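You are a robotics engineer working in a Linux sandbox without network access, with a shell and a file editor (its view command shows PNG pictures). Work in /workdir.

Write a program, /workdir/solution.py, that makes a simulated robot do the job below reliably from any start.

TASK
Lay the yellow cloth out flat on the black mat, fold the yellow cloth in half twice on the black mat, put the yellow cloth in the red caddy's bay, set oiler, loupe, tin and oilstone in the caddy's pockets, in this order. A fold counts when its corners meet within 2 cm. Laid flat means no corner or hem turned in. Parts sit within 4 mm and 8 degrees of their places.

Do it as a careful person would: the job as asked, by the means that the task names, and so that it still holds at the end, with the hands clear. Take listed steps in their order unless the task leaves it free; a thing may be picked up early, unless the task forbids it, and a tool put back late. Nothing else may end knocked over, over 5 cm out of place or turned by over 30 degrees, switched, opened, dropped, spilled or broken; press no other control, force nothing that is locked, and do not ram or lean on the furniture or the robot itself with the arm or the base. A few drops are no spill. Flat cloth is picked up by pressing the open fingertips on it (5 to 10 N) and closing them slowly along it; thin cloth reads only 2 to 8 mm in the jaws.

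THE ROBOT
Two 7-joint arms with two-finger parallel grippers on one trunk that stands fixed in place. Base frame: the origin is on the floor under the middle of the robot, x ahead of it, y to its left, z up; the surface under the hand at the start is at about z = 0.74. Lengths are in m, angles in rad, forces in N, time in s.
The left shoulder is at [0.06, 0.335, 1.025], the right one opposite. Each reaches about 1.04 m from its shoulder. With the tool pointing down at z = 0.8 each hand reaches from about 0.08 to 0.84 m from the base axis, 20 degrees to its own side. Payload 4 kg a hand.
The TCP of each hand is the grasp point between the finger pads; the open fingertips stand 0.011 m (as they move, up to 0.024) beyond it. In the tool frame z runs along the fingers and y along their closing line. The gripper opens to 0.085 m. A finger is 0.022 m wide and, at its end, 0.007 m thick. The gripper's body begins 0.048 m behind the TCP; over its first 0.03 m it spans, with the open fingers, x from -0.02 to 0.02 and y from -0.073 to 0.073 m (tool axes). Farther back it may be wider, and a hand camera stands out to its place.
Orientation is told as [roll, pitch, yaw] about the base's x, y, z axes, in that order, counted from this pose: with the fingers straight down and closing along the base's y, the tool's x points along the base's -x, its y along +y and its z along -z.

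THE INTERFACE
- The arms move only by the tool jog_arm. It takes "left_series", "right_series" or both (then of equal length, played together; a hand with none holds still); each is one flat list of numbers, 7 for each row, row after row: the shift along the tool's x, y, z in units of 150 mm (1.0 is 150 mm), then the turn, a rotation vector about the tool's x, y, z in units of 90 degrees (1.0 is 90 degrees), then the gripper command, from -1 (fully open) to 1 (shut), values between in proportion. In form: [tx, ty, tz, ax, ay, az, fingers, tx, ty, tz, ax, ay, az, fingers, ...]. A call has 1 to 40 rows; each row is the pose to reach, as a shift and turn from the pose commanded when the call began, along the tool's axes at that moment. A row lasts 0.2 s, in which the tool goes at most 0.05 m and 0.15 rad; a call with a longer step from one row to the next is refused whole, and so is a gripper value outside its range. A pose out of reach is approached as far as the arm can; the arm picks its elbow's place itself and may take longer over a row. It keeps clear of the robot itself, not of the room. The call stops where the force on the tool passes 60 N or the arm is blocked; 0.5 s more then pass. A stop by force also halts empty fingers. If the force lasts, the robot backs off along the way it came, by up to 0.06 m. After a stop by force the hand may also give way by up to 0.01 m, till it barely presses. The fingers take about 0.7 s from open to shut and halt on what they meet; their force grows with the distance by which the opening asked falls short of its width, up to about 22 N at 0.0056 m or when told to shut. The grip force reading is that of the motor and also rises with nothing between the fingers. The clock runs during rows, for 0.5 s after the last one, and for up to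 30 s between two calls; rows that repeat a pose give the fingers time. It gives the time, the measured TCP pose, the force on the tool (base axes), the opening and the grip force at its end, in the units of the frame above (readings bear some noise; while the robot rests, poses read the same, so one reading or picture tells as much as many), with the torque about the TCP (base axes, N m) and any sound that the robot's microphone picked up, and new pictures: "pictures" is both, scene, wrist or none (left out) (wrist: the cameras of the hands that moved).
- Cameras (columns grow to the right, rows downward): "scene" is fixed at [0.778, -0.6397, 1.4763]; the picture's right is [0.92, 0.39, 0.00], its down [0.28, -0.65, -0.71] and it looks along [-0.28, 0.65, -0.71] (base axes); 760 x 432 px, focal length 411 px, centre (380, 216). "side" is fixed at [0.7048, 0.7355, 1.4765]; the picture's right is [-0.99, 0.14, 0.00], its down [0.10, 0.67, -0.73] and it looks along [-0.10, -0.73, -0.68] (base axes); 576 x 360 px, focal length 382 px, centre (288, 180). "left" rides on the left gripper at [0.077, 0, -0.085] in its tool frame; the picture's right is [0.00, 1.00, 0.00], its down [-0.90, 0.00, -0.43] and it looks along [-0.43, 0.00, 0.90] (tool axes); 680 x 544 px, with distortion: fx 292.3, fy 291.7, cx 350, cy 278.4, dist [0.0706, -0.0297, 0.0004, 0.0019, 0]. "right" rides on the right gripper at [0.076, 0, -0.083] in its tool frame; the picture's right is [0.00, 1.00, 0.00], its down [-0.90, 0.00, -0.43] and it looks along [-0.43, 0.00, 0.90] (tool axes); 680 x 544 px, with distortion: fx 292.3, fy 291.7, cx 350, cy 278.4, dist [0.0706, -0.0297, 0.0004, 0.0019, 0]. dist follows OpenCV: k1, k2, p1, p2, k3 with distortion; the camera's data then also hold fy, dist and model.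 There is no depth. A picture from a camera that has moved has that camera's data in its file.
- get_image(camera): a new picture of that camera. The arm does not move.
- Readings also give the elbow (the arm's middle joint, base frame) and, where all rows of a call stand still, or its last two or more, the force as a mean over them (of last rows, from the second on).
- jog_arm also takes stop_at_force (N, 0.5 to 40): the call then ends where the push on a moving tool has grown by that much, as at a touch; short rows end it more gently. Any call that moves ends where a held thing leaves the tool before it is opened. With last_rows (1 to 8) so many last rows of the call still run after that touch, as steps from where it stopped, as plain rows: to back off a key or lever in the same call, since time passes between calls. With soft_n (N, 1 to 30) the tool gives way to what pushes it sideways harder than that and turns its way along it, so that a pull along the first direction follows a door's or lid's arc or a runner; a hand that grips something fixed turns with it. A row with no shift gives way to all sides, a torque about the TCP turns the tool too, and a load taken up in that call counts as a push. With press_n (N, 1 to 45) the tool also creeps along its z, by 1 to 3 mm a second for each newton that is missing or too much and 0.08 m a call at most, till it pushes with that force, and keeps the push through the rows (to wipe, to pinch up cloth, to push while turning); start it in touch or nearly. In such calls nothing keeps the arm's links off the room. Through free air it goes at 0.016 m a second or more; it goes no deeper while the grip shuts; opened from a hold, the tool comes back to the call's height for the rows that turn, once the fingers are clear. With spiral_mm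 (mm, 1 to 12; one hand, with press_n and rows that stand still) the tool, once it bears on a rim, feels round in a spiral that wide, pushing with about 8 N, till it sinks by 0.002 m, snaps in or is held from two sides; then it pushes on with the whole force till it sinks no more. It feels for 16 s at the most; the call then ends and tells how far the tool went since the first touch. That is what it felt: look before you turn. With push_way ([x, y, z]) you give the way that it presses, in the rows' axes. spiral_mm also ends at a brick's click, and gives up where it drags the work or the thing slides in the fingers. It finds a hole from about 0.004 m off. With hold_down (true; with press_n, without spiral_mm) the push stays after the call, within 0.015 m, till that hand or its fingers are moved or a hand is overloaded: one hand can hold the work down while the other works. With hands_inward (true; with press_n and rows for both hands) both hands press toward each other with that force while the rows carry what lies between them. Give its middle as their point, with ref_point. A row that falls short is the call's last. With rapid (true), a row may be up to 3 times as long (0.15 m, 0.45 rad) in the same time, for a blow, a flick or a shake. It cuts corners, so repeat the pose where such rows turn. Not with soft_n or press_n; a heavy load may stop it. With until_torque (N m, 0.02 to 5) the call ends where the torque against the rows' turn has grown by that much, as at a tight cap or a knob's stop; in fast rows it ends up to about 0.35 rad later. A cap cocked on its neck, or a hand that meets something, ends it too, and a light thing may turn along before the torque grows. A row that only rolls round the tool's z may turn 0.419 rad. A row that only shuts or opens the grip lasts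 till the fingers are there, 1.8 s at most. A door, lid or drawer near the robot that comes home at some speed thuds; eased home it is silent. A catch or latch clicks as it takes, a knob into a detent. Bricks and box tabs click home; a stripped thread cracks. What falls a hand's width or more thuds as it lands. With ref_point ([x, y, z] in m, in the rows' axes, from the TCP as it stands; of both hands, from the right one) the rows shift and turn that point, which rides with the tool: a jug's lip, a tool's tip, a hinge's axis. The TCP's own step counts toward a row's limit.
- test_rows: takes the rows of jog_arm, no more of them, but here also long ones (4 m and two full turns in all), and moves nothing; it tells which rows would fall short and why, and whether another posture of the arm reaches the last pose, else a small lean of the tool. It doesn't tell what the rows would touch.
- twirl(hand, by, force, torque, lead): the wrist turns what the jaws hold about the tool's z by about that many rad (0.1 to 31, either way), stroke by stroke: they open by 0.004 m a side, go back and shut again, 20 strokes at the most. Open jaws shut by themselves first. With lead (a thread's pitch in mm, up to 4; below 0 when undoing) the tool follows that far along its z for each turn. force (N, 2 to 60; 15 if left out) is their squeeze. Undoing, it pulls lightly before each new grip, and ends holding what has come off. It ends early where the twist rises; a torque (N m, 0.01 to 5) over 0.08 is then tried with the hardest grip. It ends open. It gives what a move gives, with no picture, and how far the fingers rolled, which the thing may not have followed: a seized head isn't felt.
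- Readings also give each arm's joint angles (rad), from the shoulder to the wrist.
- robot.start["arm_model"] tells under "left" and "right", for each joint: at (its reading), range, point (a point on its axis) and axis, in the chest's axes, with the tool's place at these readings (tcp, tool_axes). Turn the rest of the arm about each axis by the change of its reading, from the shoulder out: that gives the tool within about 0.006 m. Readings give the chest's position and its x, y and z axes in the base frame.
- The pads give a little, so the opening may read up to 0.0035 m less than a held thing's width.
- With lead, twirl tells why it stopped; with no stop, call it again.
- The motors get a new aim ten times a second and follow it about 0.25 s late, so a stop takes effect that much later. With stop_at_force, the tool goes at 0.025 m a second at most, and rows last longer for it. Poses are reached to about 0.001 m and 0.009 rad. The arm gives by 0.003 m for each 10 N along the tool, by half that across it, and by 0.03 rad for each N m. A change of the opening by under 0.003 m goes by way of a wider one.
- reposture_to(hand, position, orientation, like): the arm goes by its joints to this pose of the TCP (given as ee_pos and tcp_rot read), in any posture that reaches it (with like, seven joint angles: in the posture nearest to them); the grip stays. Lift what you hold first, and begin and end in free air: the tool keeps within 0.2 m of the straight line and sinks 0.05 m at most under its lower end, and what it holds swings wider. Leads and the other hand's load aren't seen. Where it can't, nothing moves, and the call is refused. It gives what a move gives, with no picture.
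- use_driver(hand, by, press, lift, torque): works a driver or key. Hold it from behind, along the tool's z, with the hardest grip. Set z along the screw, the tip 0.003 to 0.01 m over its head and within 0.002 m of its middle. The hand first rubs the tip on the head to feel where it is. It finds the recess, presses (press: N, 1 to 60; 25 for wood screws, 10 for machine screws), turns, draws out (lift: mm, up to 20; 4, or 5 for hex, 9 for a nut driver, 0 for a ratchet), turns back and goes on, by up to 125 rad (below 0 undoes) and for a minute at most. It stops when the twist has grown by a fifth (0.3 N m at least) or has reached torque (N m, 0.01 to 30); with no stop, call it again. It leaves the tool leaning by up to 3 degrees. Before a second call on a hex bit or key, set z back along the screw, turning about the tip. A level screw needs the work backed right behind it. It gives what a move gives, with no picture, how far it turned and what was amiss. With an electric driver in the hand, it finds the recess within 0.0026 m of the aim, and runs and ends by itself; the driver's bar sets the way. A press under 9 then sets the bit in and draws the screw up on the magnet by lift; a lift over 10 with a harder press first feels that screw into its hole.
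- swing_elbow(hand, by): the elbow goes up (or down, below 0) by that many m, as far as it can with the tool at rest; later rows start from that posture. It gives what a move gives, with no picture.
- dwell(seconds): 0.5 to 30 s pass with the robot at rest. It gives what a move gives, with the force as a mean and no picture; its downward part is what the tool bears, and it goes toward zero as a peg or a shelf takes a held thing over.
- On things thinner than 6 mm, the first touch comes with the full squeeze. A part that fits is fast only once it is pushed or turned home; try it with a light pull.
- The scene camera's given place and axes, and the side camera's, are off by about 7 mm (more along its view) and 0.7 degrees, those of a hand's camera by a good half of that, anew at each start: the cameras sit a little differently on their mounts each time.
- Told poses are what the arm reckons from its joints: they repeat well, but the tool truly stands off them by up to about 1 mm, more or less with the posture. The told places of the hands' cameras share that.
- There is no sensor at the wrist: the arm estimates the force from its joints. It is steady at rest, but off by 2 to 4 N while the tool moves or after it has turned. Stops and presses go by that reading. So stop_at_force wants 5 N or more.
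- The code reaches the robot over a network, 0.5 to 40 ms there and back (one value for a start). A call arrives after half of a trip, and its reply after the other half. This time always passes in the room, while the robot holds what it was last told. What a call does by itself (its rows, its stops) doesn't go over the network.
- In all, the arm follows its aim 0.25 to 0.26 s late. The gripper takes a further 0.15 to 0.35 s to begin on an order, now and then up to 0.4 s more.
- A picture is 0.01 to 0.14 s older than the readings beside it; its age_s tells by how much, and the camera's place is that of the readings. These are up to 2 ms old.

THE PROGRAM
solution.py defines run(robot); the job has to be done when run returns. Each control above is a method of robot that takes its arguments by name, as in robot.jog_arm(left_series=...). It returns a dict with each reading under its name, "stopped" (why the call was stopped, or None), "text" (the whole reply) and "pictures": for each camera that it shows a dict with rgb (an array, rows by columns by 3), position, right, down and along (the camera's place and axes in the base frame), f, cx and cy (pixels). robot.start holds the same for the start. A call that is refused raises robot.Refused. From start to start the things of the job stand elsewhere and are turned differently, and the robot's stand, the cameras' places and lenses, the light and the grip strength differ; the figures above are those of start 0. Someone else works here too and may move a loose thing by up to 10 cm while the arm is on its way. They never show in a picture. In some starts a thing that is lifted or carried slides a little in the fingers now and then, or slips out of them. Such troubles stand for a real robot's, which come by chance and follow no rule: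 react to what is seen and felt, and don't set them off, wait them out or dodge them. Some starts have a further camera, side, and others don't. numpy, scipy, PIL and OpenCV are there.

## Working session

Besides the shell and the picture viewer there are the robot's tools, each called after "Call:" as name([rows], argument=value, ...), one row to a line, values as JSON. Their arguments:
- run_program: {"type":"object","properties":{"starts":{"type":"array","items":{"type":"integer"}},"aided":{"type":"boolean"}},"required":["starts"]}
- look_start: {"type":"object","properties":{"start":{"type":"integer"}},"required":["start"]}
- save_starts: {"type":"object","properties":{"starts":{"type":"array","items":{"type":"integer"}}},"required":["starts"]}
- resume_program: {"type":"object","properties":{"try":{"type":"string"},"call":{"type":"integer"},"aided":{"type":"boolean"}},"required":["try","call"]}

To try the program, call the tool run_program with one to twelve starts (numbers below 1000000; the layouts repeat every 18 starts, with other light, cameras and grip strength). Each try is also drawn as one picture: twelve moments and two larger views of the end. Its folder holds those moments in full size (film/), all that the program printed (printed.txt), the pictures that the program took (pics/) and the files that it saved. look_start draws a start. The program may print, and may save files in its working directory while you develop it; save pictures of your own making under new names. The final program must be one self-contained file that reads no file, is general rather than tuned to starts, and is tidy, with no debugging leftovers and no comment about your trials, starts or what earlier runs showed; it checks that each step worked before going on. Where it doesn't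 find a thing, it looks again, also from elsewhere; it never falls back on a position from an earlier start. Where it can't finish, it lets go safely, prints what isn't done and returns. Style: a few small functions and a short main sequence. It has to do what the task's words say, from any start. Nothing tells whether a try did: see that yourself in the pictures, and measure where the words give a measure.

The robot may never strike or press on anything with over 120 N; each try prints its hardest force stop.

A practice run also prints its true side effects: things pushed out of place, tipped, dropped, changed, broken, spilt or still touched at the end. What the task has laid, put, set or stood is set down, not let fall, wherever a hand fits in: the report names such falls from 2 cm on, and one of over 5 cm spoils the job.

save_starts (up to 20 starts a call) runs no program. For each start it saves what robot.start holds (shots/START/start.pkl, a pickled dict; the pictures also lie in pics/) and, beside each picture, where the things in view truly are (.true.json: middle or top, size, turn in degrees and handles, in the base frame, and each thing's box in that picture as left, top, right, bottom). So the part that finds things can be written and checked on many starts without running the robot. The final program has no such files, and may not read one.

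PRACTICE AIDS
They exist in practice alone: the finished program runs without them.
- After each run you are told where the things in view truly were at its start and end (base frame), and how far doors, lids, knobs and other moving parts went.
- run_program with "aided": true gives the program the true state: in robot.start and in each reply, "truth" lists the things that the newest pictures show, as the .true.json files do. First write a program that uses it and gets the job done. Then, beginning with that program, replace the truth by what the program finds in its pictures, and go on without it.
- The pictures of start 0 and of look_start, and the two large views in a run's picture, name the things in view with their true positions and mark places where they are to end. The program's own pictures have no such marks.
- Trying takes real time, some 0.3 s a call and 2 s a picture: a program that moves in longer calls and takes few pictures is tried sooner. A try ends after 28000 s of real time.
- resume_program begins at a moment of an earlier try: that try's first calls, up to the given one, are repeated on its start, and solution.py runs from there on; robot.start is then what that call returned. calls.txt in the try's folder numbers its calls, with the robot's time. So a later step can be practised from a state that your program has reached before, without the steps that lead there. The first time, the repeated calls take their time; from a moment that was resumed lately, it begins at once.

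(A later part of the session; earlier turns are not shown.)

```bash
cd /workdir/dev; head -c 29000 d_cloth.py
```

```text
# ---------------------------------------------------------------- seeing the cloth

def resampled(outline, step=0.002):
    closed = ndimage.gaussian_filter1d(outline, 1.5, axis=0, mode="wrap")
    closed = np.vstack([closed, closed[:1]])
    run = np.concatenate([[0], np.cumsum(np.linalg.norm(np.diff(closed, axis=0), axis=1))])
    ticks = np.arange(0, run[-1], step)
    return np.stack([np.interp(ticks, run, closed[:, k]) for k in (0, 1)], 1)


def spot_cloth(view):
    """The outline of the broadest yellow patch, a point every 2 mm, or None."""
    plan = Plan(view.ground(view.centre, MAT_Z)[0], 0.45, MAT_Z + 0.002, 0.001)
    mask = np.uint8(view.sample(plan.points, view.mask(YELLOW)) > 0.5)
    broad = cv2.distanceTransform(mask, cv2.DIST_L2, 3) * plan.step
    if broad.max() < 0.016:
        return None
    labels = cv2.connectedComponents(mask)[1]
    outline = resampled(plan.outlines(labels == labels.flat[broad.argmax()])[0])
    LAST[:] = [view, outline]  #DBG
    return outline


def openness(outline):
    return area(outline) / HEMS.prod()


def depth_in(outline, point):
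    return cv2.pointPolygonTest(np.float32(outline), tuple(map(float, point)), True)


def on_mat(mat, outline, margin=0.004):
    return np.abs(to_frame(mat, outline)).max() < MAT_SIDE / 2 - margin


def corners_of(outline):
    """The four corners of a roughly oblong outline: near right, far right, far left, near left."""
    frame = box_of(outline)[0]
    local = to_frame([*frame[:2], wrap(frame[2], np.pi / 2)], outline)
    return outline[np.argmax(local @ SQUARE.T, axis=0)]


def sides_of(outline):
    """The distances from corner to corner: right, far, left and near side."""
    corners = corners_of(outline)
    return np.linalg.norm(corners - np.roll(corners, -1, 0), axis=1)


def lies_flat(mat, outline):
    """Whether the whole cloth shows, each hem at its full length."""
    short = min(np.max(np.tile(hems, 2) - sides_of(outline)) for hems in (HEMS, HEMS[::-1]))
    dbg("FLAT?", round(openness(outline), 3), sides_of(outline).round(3), on_mat(mat, outline))  #DBG
    return on_mat(mat, outline) and openness(outline) > 0.97 and short < 0.009


class Tip:
    """A point of the cloth's outline, with the outline's inner angle there and the way inward."""

    def __init__(self, outline, index, arm=8):
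        self.outline, self.index, self.point = outline, index, outline[index]
        start = bearing(outline[(index + arm) % len(outline)] - self.point)
        self.angle = (bearing(outline[index - arm] - self.point) - start) % (2 * np.pi)
        self.inward, self.depth = start + self.angle / 2, 0.008


def tips_of(outline, widest=2.4):
    """The outline's tips; two that lie close together are approached askew, so that a pinch takes only one."""
    tips = [Tip(outline, index) for index in range(len(outline))]
    least = ndimage.minimum_filter1d([tip.angle for tip in tips], 17, mode="wrap")
    tips = [tip for tip, angle in zip(tips, least) if tip.angle == angle < widest]
    for first, second in zip(tips, tips[1:] + tips[:1]):
        close = np.linalg.norm(first.point - second.point) < 0.042
        if close and depth_in(outline, (first.point + second.point) / 2) < -0.003:
            first.inward, second.inward = first.inward - 0.6, second.inward + 0.6
            first.depth = second.depth = 0.004
    return tips


def hem_doubt(first, second):
    """How little the outline from one tip on to the next looks like a whole hem with two clean corners."""
    run = np.roll(first.outline, -first.index, 0)[:(second.index - first.index) % len(first.outline)]
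    chord = second.point - first.point
    bulge, length = (run - first.point) @ leftward(unit(chord)), 0.002 * len(run)
    misfit = max(HEMS[0] - (length + np.linalg.norm(chord)) / 2, 0) / 0.025 + max(length + 0.004 - HEMS[1], 0) / 0.008
    skew = sum(max((tip.angle - 1.75) / 0.3, (1.5 - tip.angle) / 0.6, 0) ** 2 for tip in (first, second))
    return misfit ** 2 + (bulge.min() / 0.015) ** 2 + (bulge.max() / 0.025) ** 2 + skew


def pairs_to_try(outline, held):
    """Pairs of tips to lift the cloth by, best first: likely hems, then tips that lie far apart."""
    ranked, opened = [], openness(outline) > 0.6
    for first, second in itertools.permutations(tips_of(outline), 2):
        length = np.linalg.norm(first.point - second.point)
        again = sum(any(np.linalg.norm(tip.point - xy) < 0.06 for xy in held) for tip in (first, second))
        doubt = hem_doubt(first, second) + (2 * again if opened else 20 * (again == 2) + 5 * (len(held) == 1))
        if doubt < (40 if opened else 9):
            ranked.append((doubt - 40, True, (first, second)))
        if first.angle < second.angle and length > 0.19:
            ranked.append((20 - 30 * length + 20 * (again == 2) + max(first.angle, 1.7) + max(second.angle, 1.7), False, (first, second)))
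    return sorted(ranked, key=lambda entry: entry[0])


# ---------------------------------------------------------------- handling the cloth

# The cloth is lifted to `hang` plus `over`, turned by `turn`, and drawn down over `run` along `way` to `end`.
Lay = namedtuple("Lay", "end way run hang turn over", defaults=[0.0])


def finger_reach(gap):
    """How far the fingertips stand beyond the TCP."""
    return 0.025 - 2.4 * max(gap - 0.012, 0) ** 2


def tips_at(p):
    return p[:3] + finger_reach(p[6]) * tool_axes(p)[:, 2]


def regapped(p, gap):
    """The pose with another gap and the fingertips as far out as before."""
    place = tips_at(p) - finger_reach(gap) * tool_axes(p)[:, 2]
    return pose(place, place[2], p[3], gap, p[4:6])


def tips_pose(xy, z, heading, gap, lean):
    """The pose with the fingertips at xy and their lowest edge at z."""
    p = pose(xy, z, heading, gap, lean)
    axes = tool_axes(p)
    p[:3] -= finger_reach(gap) * axes[:, 2]
    p[2] += np.abs(axes[2, :2]) @ [0.011, 0.007 + gap / 2]
    return p


def on_tips(hand, xy, z, heading, gap, way=None, lean=(0.0, 0.0)):
    """The same, with as much added lean, outward or along `way`, as reach requires."""
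    way = direction(outward(hand, xy)) if way is None else way
    for more in np.arange(0, 1.5, 0.02):
        p = tips_pose(xy, z, heading, gap, lean + more * way)
        if reachable(hand, p):
            break
    return p


def level_pinch(hand, xy, heading, gap, turn=0.0, lean=(0.0, 0.0)):
    """A pose with both fingertips level on the cloth, the wrist free to turn on by `turn`."""
    out = outward(hand, xy)
    twist = wrap(heading - out, np.pi)
    way = direction(out + twist)
    p = on_tips(hand, xy, MAT_Z, out + wrap(twist + turn / 2, np.pi) - turn / 2, gap, way, lean)
    return on_tips(hand, xy + unit(p[4:6]) * min(0.04 * np.linalg.norm(p[4:6]), 0.008), MAT_Z, p[3], gap, way, lean)


def tip_pinch(hand, tip, deeper=0.0, turn=0.0, gap=PINCH_GAP):
    """A pose with a finger on either side of a tip, turned off that as little as reach allows."""
    out, spot = outward(hand, tip.point), tip.point + (tip.depth + deeper) * direction(tip.inward)
    for heading in out + wrap(tip.inward - out, np.pi) * np.linspace(1, 0, 11):
        p = level_pinch(hand, spot, heading, gap + 2 * deeper, turn)
        if np.linalg.norm(p[4:6]) < 0.55:
            break
    return p


def feasible(stations, obstacles):
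    """Whether the hands can take each of these sets of poses, clear of each other and of the things about."""
    for poses in stations:
        for hand, p in poses.items():
            too_flat = p[2] < MAT_Z + 0.05 and np.linalg.norm(p[4:6]) > MAX_LEAN
            if too_flat or not reachable(hand, p) or stretch(hand, p) < ARM_FOLDED or clearance(body(hand, p), obstacles) < 0.002:
                return False
        if len(poses) == 2 and arms_apart(poses) < 0.008:
            return False
    return True


def arranged(wishes, obstacles):
    """Poses for both hands' (xy, z, heading, gap, lean), leaned off that as little as reach and room allow."""
    def poses(more, least_gap):
        return {hand: tips_pose(xy, z, heading, max(gap, least_gap), lean + extra)
                for (hand, (xy, z, heading, gap, lean)), extra in zip(wishes.items(), more.reshape(2, 2))}

    def slack(more):
        opened = poses(more, PINCH_GAP)
        reach = [ARM_REACH - 0.002 - stretch(hand, p) for hand, p in opened.items()]
        room = [clearance(body(hand, p), obstacles) - 0.005 for hand, p in opened.items()]
        return 10 * np.array([arms_apart(opened) - 0.01, *reach, *room])

    best = minimize(lambda more: more @ more, np.zeros(4), constraints={"type": "ineq", "fun": slack},
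                    method="SLSQP", options={"maxiter": 25, "ftol": 1e-4})
    return poses(best.x, 0.0)


def carry(rig, stations, **options):
    return rig.move({hand: [poses[hand] for poses in stations] for hand in stations[0]}, **options)


def raised(poses, dz, gap=None):
    return {hand: changed(p, dz=dz, gap=gap) if dz < 0.04 else leaned(hand, changed(p, dz=dz, gap=gap))
            for hand, p in poses.items()}


def middle_of(poses):
    return np.mean([tips_at(p)[:2] for p in poses.values()], axis=0)


def moved(poses, place, turn, height):
    """The poses shifted and turned as one, so that the middle of their fingertips is at this place."""
    return {hand: on_tips(hand, from_frame([*place, turn], tips_at(p)[:2] - middle_of(poses)),
                          MAT_Z + height, p[3] + turn, p[6]) for hand, p in poses.items()}


def lay_stations(poses, lay):
    """The way up until the cloth hangs free, and the slanting way down that draws it out."""
    start, top = lay.end - lay.run * lay.way, lay.hang + lay.over
    up = [moved(poses, middle_of(poses), 0, part * top) for part in (0.5, 1)]
    up += [moved(poses, start + part * (middle_of(poses) - start), (1 - part) * lay.turn, top) for part in (0.5, 0)]
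    down = [moved(poses, start + part * lay.run * lay.way, lay.turn, height * lay.hang + 0.003)
            for part, height in ((0, 1), (0.33, 0.76), (0.9, 0.1), (1, 0))]
    return up, down


def holding(rig, hands):
    return [hand for hand in hands if 0.0005 < rig.gap(hand) < 0.016]


def touch_down(rig, poses):
    """Bring the open fingertips down to the cloth; false if they meet something or do not get there."""
    rig.travel({**{other(hand): aside(other(hand), p) for hand, p in poses.items()}, **raised(poses, 0.12)})
    carry(rig, [raised(poses, 0.055)], speed=0.12)
    free = carry(rig, [raised(poses, dz) for dz in (0.03, 0.006)], stop_at_force=10)
    return free and all(rig.is_at(hand, p) for hand, p in poses.items())


def downward(rig, hands):
    """Straight down, in the tools' axes."""
    return unit(-sum(tool_axes(rig.pose(hand))[2] for hand in hands)).tolist()


def shut_along(rig, poses):
    """Press the fingertips down and shut them slowly; false if cloth that springs off a finger cuts that short."""
    rows, count = {}, int(max(map(rig.gap, poses)) / 0.0035) + 2
    for hand, p in poses.items():
        p = changed(p, rig.pose(hand)[2] - regapped(p, rig.gap(hand))[2])
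        rows[hand] = [regapped(p, gap) for gap in np.pad(np.linspace(rig.gap(hand), 0, count), 2, "edge")]
    return rig.play(rows, press_n=9, push_way=downward(rig, poses))


def rise(rig, hands, *heights, gap=None, **options):
    return carry(rig, [raised(rig.poses(hands), dz, gap) for dz in heights], **options)


def pinch(rig, poses):
    """Press the open fingertips on the cloth, shut them along it and lift a little; true if all hands hold it."""
    if touch_down(rig, poses) and any(shut_along(rig, poses) for _ in range(12)) and holding(rig, poses) == list(poses):
        rise(rig, poses, 0.022, gap=0, speed=0.04)
        if holding(rig, poses) == list(poses):
            return True
    dbg("PINCH FAILED")  #DBG
    let_go(rig, poses)
    return False


def let_go(rig, hands, gap=PINCH_GAP):
    """Open and rise; gives the places of the fingertips."""
    poses = rig.poses(hands)
    gap = max([gap] + [rig.gap(hand) + 0.008 for hand in hands if rig.grip[hand] == 0 and rig.gap(hand) > EMPTY])
    carry(rig, [raised(poses, 0, gap)])
    top = raised(poses, 0.12)
    if len(top) == 2 and arms_apart(top) < 0.005:
        top = arranged({hand: (tips_at(p), tips_at(p)[2], p[3], gap, poses[hand][4:6]) for hand, p in top.items()}, np.zeros((0, 4)))
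    carry(rig, [raised(poses, 0.015, gap), raised(poses, 0.035, gap), raised(top, 0, gap)])
    return [tips_at(p)[:2] for p in poses.values()]


def lay_out(rig, mat, hands, stations, speed):
    """Lay the held cloth down and let go; a hand that is left holding it alone trails it over the mat."""
    up, down = stations
    if not (carry(rig, up, speed=speed, hold=2) and carry(rig, down, speed=speed)):
        dbg("SLIP", rig.state["stopped"])  #DBG
        if len(hands) == 2 and len(holding(rig, hands)) == 1:
            return trail(rig, mat, *holding(rig, hands))
    return let_go(rig, hands)


def side_of(mat):
    """1 if the mat lies to the left, else -1."""
    return 1 if nearest_hand(mat) == "left" else -1


def trail(rig, mat, hand):
    """Let the cloth hang from one hand and lay it down along the mat's diagonal."""
    way = direction(mat[2] + side_of(mat) * np.pi / 4)
    way, run = (way, 0.44) if hand == nearest_hand(mat) else (-way, 0.25)
    end, p = mat[:2] + 0.17 * way, rig.pose(hand)
    rig.go(other(hand), max((aside(other(hand), xy) for xy in (p, end, end - run * way)), key=lambda q: abs(q[1])))
    return lay_out(rig, mat, [hand], lay_stations({hand: p}, Lay(end, way, run, 0.39, outward(hand, end) - p[3], 0.12)), 0.21)


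def give_up(bench, hands):
    """End a fold that has gone wrong, by trailing the cloth over the mat with a hand that still holds it."""
    dbg("SLIP give up", bench.rig.state["stopped"], [bench.rig.gap(hand) for hand in HANDS])  #DBG
    keep = holding(bench.rig, hands)[:1]
    let_go(bench.rig, [hand for hand in hands if hand not in keep])
    if keep:
        trail(bench.rig, bench.mat, *keep)
    bench.cloth = bench.mat[:2]


# ---------------------------------------------------------------- spreading

def plan_drape(bench, tips, is_hem, deeper, flip):
    """Pinch poses at two tips and the lay that is to follow, or None if the hands cannot do it."""
    mat, plans = bench.mat, []
    for left, right in (tips, tips[::-1]):
        line = left.point - right.point
        if is_hem:
            body_beyond = ((left.outline.mean(0) - right.point) @ leftward(line) < 0) != flip
            way, run = direction(mat[2]) * (-1 if body_beyond else 1), 0.35
            end = from_frame(mat, [-0.17 if body_beyond else 0.135, bench.lane])
        else:
            way, run = direction(mat[2] - side_of(mat) * np.pi / 4), 0.29
            end = mat[:2] + 0.03 * way
        across = bearing(leftward(way)) % np.pi
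        poses = {hand: tip_pinch(hand, tip, deeper, wrap(across - bearing(line))) for hand, tip in zip(HANDS, (left, right))}
        lay = Lay(end, way, run, 0.315, wrap(across - bearing(tips_at(poses["left"]) - tips_at(poses["right"]))))
        if abs(lay.turn) < 2.2 and feasible(sum(lay_stations(poses, lay), [poses, raised(poses, 0.12)]), bench.obstacles()):
            plans.append((max(np.linalg.norm(p[4:6]) for p in poses.values()) + 0.1 * abs(lay.turn), poses, lay))
    return min(plans, key=lambda plan: plan[0])[1:] if plans else None


def drape(bench, outline, held, deeper):
    """Let the cloth hang between both hands and lay it out; gives where they let go, None without a fit pair of tips."""
    rig = bench.rig
    for cost, is_hem, tips in pairs_to_try(outline, held)[:10]:
        plan = plan_drape(bench, tips, is_hem, deeper, flip=openness(outline) > 0.9)
        dbg("PAIR", round(cost, 2), is_hem, [(np.round(t.point, 3).tolist(), round(t.angle, 2)) for t in tips], plan is not None)  #DBG
        if plan:
            poses, lay = plan
            dbg_cloth(f"{'hem' if is_hem else 'far'} {cost + 40 * is_hem:.1f}", bench, poses)  #DBG
            return lay_out(rig, bench.mat, HANDS, lay_stations(rig.poses(), lay), 0.18) if pinch(rig, poses) else []
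    return None


def shake_out(bench, outline, held, misses):
    """Pinch an outlying tip and trail the cloth over the mat by it; gives where the hand let go."""
    away, plans = np.mean(held or outline, axis=0), []
    for hand in (nearest_hand(bench.mat), other(nearest_hand(bench.mat))):
        for tip in sorted(tips_of(outline, np.pi), key=lambda tip: 0.04 * tip.angle - np.linalg.norm(tip.point - away)):
            poses = {hand: tip_pinch(hand, tip, 0.004 * (misses % 3))}
            if feasible([poses], bench.obstacles() + [0, 0, 0, 0.008]):
                plans.append(poses)
    if not plans:
        raise Failure("no hand can get at the cloth")
    poses = plans[misses % len(plans)]
    dbg_cloth("one", bench, poses)  #DBG
    return trail(bench.rig, bench.mat, *poses) if pinch(bench.rig, poses) else []


def smooth(bench, outline, way):
    """Draw the cloth over the mat by its near (-1) or far (1) corners, which pulls the wrinkles out."""
    rig, mat, corners = bench.rig, bench.mat, corners_of(outline)
    leading = corners[[3, 0] if way < 0 else [2, 1]]
    spots = [corner + 0.036 * unit(corners.mean(0) - corner) for corner in leading]
    poses = {hand: on_tips(hand, spot, MAT_Z, outward(hand, spot), 0.02) for hand, spot in zip(HANDS, spots)}
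    turn = wrap(mat[2] + np.pi / 2 - bearing(leading[0] - leading[1]))
    dbg_cloth(f"drag {way}", bench, poses)  #DBG
    for reach in ((-0.158, -0.145, -0.13) if way < 0 else (0.15, 0.13, 0.11)):
        ends = moved(poses, from_frame(mat, [reach, bench.lane]), turn, 0.0)
        if feasible([poses, ends], bench.obstacles()):
            if touch_down(rig, poses):
                carry(rig, [raised(poses, -0.0005)], speed=0.02, hold=1)
                halfway = moved(poses, (middle_of(poses) + middle_of(ends)) / 2, turn / 2, 0.0)
                carry(rig, [raised(halfway, -0.0005), raised(ends, -0.0005)], speed=0.05)
            rise(rig, HANDS, 0.02, 0.12)
            return


def full_corners(outline):
    """Where the corners would be if none were turned in, and how far each is."""
    frame, sides = box_of(outline)
    corners = corners_of(from_frame(frame, SQUARE * sides / 2))
    return corners, np.array([-depth_in(outline, corner) for corner in corners])


def iron(bench, outline, way):
    """Stroke the near (-1) or far (1) corners outward and press them flat; each hand in turn holds the hem down."""
    corners, lacks = full_corners(outline)
    starts, ends = {}, {}
    for hand, index in zip(HANDS, (3, 0) if way < 0 else (2, 1)):
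        edges = np.array([unit(corners[k] - corners[index]) for k in (3 - index, index ^ 1)])
        inside = 1.4 * lacks[index]
        spots = corners[index] + np.array([[inside + 0.04, max(inside - 0.008, 0.014)], [0.009, 0.013]]) @ edges
        starts[hand], ends[hand] = (on_tips(hand, spot, MAT_Z, outward(hand, spot), 0.0) for spot in spots)
    dbg_cloth(f"iron {way}", bench, starts)  #DBG
    if feasible([starts, ends], bench.obstacles()):
        if touch_down(bench.rig, starts):
            stations = [raised(starts, -0.001)]
            for hand in HANDS:
                stroke = changed(starts[hand], 0.003), changed(ends[hand], 0.003), changed(ends[hand], -0.001)
                stations += [{**stations[-1], hand: p} for p in stroke]
            carry(bench.rig, stations[1:], speed=0.03, hold=1)
        let_go(bench.rig, HANDS, 0.0)


def square_on(mat, outline):
    return abs(wrap(box_of(outline)[0][2] - mat[2], np.pi / 2)) < 0.3


def touch_up(bench, outline):
    """Pull a nearly open cloth smooth, ending on the mat's near part, and stroke its corners flat; gives its outline."""
    mat = bench.mat
    for way in (1, -1) if to_frame(mat, bench.cloth)[0] < -0.015 else (-1, 1, -1):
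        if openness(outline) < 0.72 or not square_on(mat, outline) or (way > 0 and lies_flat(mat, outline)):
            break
        smooth(bench, outline, way)
        outline = bench.see_cloth()
    lacks = np.ones(4)
    while openness(outline) > 0.95 and square_on(mat, outline) and not lies_flat(mat, outline):
        before, lacks = lacks, full_corners(outline)[1]
        if lacks.sum() > before.sum() - 0.001:
            break
        iron(bench, outline, SQUARE[lacks.argmax(), 0])
        outline = bench.see_cloth()
    return outline


def spread(bench):
    """Hang the cloth up and lay it down until it lies flat on the mat; gives its outline."""
    mat, held, misses, history = bench.mat, [], 0, []
    while bench.rig.state["time"] < PATIENCE:
        outline = bench.see_cloth() if misses else touch_up(bench, bench.see_cloth())
        if lies_flat(mat, outline) and square_on(mat, outline):
            return outline
        history.append(openness(outline))
        afresh = misses > 2 or not on_mat(mat, bench.cloth) or max(history) < max(history[:-3], default=-1) + 0.03
        ends = None if afresh else drape(bench, outline, held if history[-1] < 0.72 else [], 0.004 * misses)
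        if ends is None:
            ends, history = shake_out(bench, outline, held, misses), []
        if ends and not on_mat(mat, bench.cloth):
            bench.survey()
        if ends:
            held, bench.cloth = ends, mat[:2]
        misses = 0 if ends else misses + 1
    raise Failure("the cloth could not be laid flat")


# ---------------------------------------------------------------- folding

def crease_pinches(bench, outline):
    """Pinch poses at the middles of the near and the far hem, leaning clear of each other; None without room."""
    far_hand, corners, roll = nearest_hand(bench.mat), full_corners(outline)[0], -side_of(bench.mat) * np.pi
    near, far = corners[::3].mean(0), corners[1:3].mean(0)
    along = unit(far - near)
    near, far = near + (0.012 - depth_in(outline, near)) * along, far - (0.012 - depth_in(outline, far)) * along
    for splay, bend in sorted(itertools.product(np.arange(0, MAX_LEAN, 0.04), np.arange(0, 0.55, 0.1)), key=sum):
        poses = {other(far_hand): level_pinch(other(far_hand), near, bearing(along), 0.04, roll, splay * along),
                 far_hand: level_pinch(far_hand, far, bearing(along), 0.04, 0.0, bend * along)}
        if feasible([poses, raised(poses, 0.12)], bench.obstacles()):
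            return poses
    return None


def halving_stations(bench, poses, way):
    """The way up until the halves hang together, and the slanting way down that lays them out."""
    def station(xy, height, lean):
        leans = {hand: (1 - 1.5 * lean) * p[4:6] + (0.5 if hand == nearest_hand(mat) else -1) * lean * way for hand, p in poses.items()}
        return arranged({hand: (xy + tips_at(p)[:2] - middle, MAT_Z + height, p[3], 0.0, leans[hand]) for hand, p in poses.items()},
                        bench.obstacles())

    mat, side, middle = bench.mat, side_of(bench.mat), middle_of(poses)
    start = from_frame(mat, [np.linalg.norm(tips_at(poses["left"])[:2] - middle) - 0.165, side * np.clip(0.3 - side * mat[1], 0.08, 0.19)])
    return ([station(middle, 0.08, 0.1), station(middle, 0.15, 0.3), station(start, 0.15, 0.45)],
            [station(start + run * way, height, 0.4) for run, height in ((0, 0.135), (0.11, 0.096), (0.2, 0.008))])


def halve(bench, outline):
    """Fold the cloth once: lift both ends of the crease and lay the halves out. The near hand keeps its hold."""
    rig, free, way = bench.rig, nearest_hand(bench.mat), direction(bench.mat[2] - side_of(bench.mat) * np.pi / 2)
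    poses = crease_pinches(bench, outline)
    dbg_cloth("fold1", bench, poses or {})  #DBG
    if poses is None:
        bench.lane = -bench.lane
        smooth(bench, outline, 1)
    if poses is None or not pinch(rig, poses):
        return False
    up, down = halving_stations(bench, rig.poses(), way)
    bench.cloth = middle_of(down[-1]) - 0.08 * way
    if not (carry(rig, up, speed=0.1, hold=2) and not dbg_note(rig, "up") and carry(rig, down, speed=0.1)):
        give_up(bench, HANDS)
        return False
    carry(rig, [{free: changed(down[-1][free], 0, run * way, 0.015)} for run in (0.001, 0.002, 0.003, 0.004, 0.045)], speed=0.04)
    let_go(rig, [free], 0.015)
    return True


def is_strip(mat, outline):
    """Whether the cloth lies folded once, corner on corner."""
    length, width = sides_of(outline)[[1 + side_of(mat), 1]]
    misfit = min((np.abs([length, width] - (hems + 0.003) * [1, 0.5]) / [0.012, 0.008]).max() for hems in (HEMS, HEMS[::-1]))
    dbg("STRIP?", round(openness(outline), 3), sides_of(outline).round(3), box_of(outline)[1].round(3), misfit.round(2))  #DBG
    return on_mat(mat, outline, 0) and misfit < 1 and 0.47 < openness(outline) < 0.55


def end_over_stations(bench, outline):
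    """The ways to stand the strip's near end upright, to grip both its corners, and to lay it on the far end."""
    def station(*rows):
        return arranged({hand: (near + place[:2] @ axes, MAT_Z + place[2], angle + side * np.radians(heading), gap, lean @ axes)
                         for hand, (place, heading, gap, lean) in zip(hands, rows)}, bench.obstacles())

    def swung(turn):
        middle, radius = (held[0] + held[1]) / 2, (held[1] - held[0]) / 2
        place = middle - radius * np.cos(turn), middle + radius * np.cos(turn), np.sqrt(2) * radius * np.sin(turn)
        return place, 180 - 28 * turn, 0.0, (-0.2 * turn, -0.6)

    def gripping(back, up, gap):
        return (0.02 - back, 0.02 - back, 0.004 + up), 135, gap, (0.49, 0.49)

    # Places are given from the open near corner: along the strip, toward its crease, and up.
    side, hands = side_of(bench.mat), (other(nearest_hand(bench.mat)), nearest_hand(bench.mat))
    near, far = full_corners(outline)[0][[3, 2] if side > 0 else [0, 1]]
    length, angle = np.linalg.norm(far - near), bearing(far - near)
    axes = np.array([direction(angle), direction(angle - side * np.pi / 2)])
    held = axes @ (tips_at(bench.rig.pose(hands[0]))[:2] - near)
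    width = held[1] - 0.004
    stand = [station(swung(turn), gripping(0.032, up, 0.06)) for turn, up in ((0.3, 0.14), (0.7, 0.11), (1.15, 0.08), (1.6, 0.054))]
    grip = [station(swung(1.6), gripping(0, 0, gap)) for gap in (0.06, 0.06, 0.05, 0.04, 0.03, 0.02, 0.01, 0.0)]
    over = [station(((0.085, 0.1, 0.09), 120, 0.0, (-0.1, -0.9)), ((0.06, 0.026, 0.065), 110, 0.0, (0.4, 0.25))),
            station(((length / 2, width, 0.11), 90, 0.0, (0, -1.1)), ((length / 2, 0.025, 0.11), 90, 0.0, (0, 0.1))),
            station(((length - 0.07, width, 0.04), 30, 0.0, (0, -0.8)), ((length - 0.07, 0.024, 0.03), 90, 0.0, (-0.3, 0.1))),
            station(((length - 0.028, width, 0.012), 0, 0.0, (0, -0.65)), ((length - 0.027, 0.023, 0.01), 90, 0.0, (-0.4, 0.1)))]
    return stand, grip, over


def fold_over(bench):
    """Fold the strip, of which one hand still holds an end, a second time."""
    rig, free = bench.rig, nearest_hand(bench.mat)
    rig.go(free, viewpoint(free, bench.cloth, 0.4, 1.5 * side_of(bench.mat), FULL_GAP))
    outline = spot_cloth(rig.picture(free))
    dbg_cloth("strip", bench)  #DBG
    if outline is not None and is_strip(bench.mat, outline):
        stand, grip, over = end_over_stations(bench, outline)
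        rig.go(free, stand[0][free])
        if carry(rig, stand + grip, speed=0.07, hold=3) and holding(rig, HANDS) == list(HANDS) and carry(rig, over, speed=0.08):
            dbg_note(rig, f"over {[rig.gap(hand) for hand in HANDS]}")  #DBG
            bench.cloth = np.mean(let_go(rig, HANDS, 0.03), axis=0) - 0.05 * direction(bench.mat[2])
            return True
    give_up(bench, HANDS)
    return False


def is_packet(outline):
    """Whether the cloth lies folded twice, corner on corner."""
    frame, sides = box_of(outline)
    # Where corners lie in steps, another one is the outermost as the direction changes a little.
    first, last = (outline[np.argmax(to_frame(frame + [0, 0, turn], outline) @ SQUARE.T, axis=0)] for turn in (-0.35, 0.35))
    step = np.linalg.norm(first - last, axis=1).max()
    dbg("PACKET?", round(openness(outline), 3), sides_of(outline).round(3), np.sort(sides).round(3), "step", step.round(3))  #DBG
    return step < 0.0165 and np.abs(np.sort(sides) - HEMS / 2).max() < 0.016 and area(outline) > 0.88 * sides.prod()


# ---------------------------------------------------------------- stowing

def in_bay(caddy, outline):
    return np.all(np.abs(to_frame(caddy, outline) - BAY) < BAY_SIDES / 2)


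def crease_grip(hand, xy, height, inward, gap=0.0):
    """A pose with one finger under the crease and the other over it, at xy."""
    lean = 0.7 - 0.2 * abs(np.sin(inward))
    return on_tips(hand, xy - 0.38 * gap * direction(inward), MAT_Z + height, inward - np.pi / 2, gap, lean=lean * direction(inward))


def tow_route(caddy, start, inward):
    """Places, heights and directions to swing the folded cloth round on the mat and draw it over the rim."""
    pivot, final = start + TOW_ARM * direction(inward),
```

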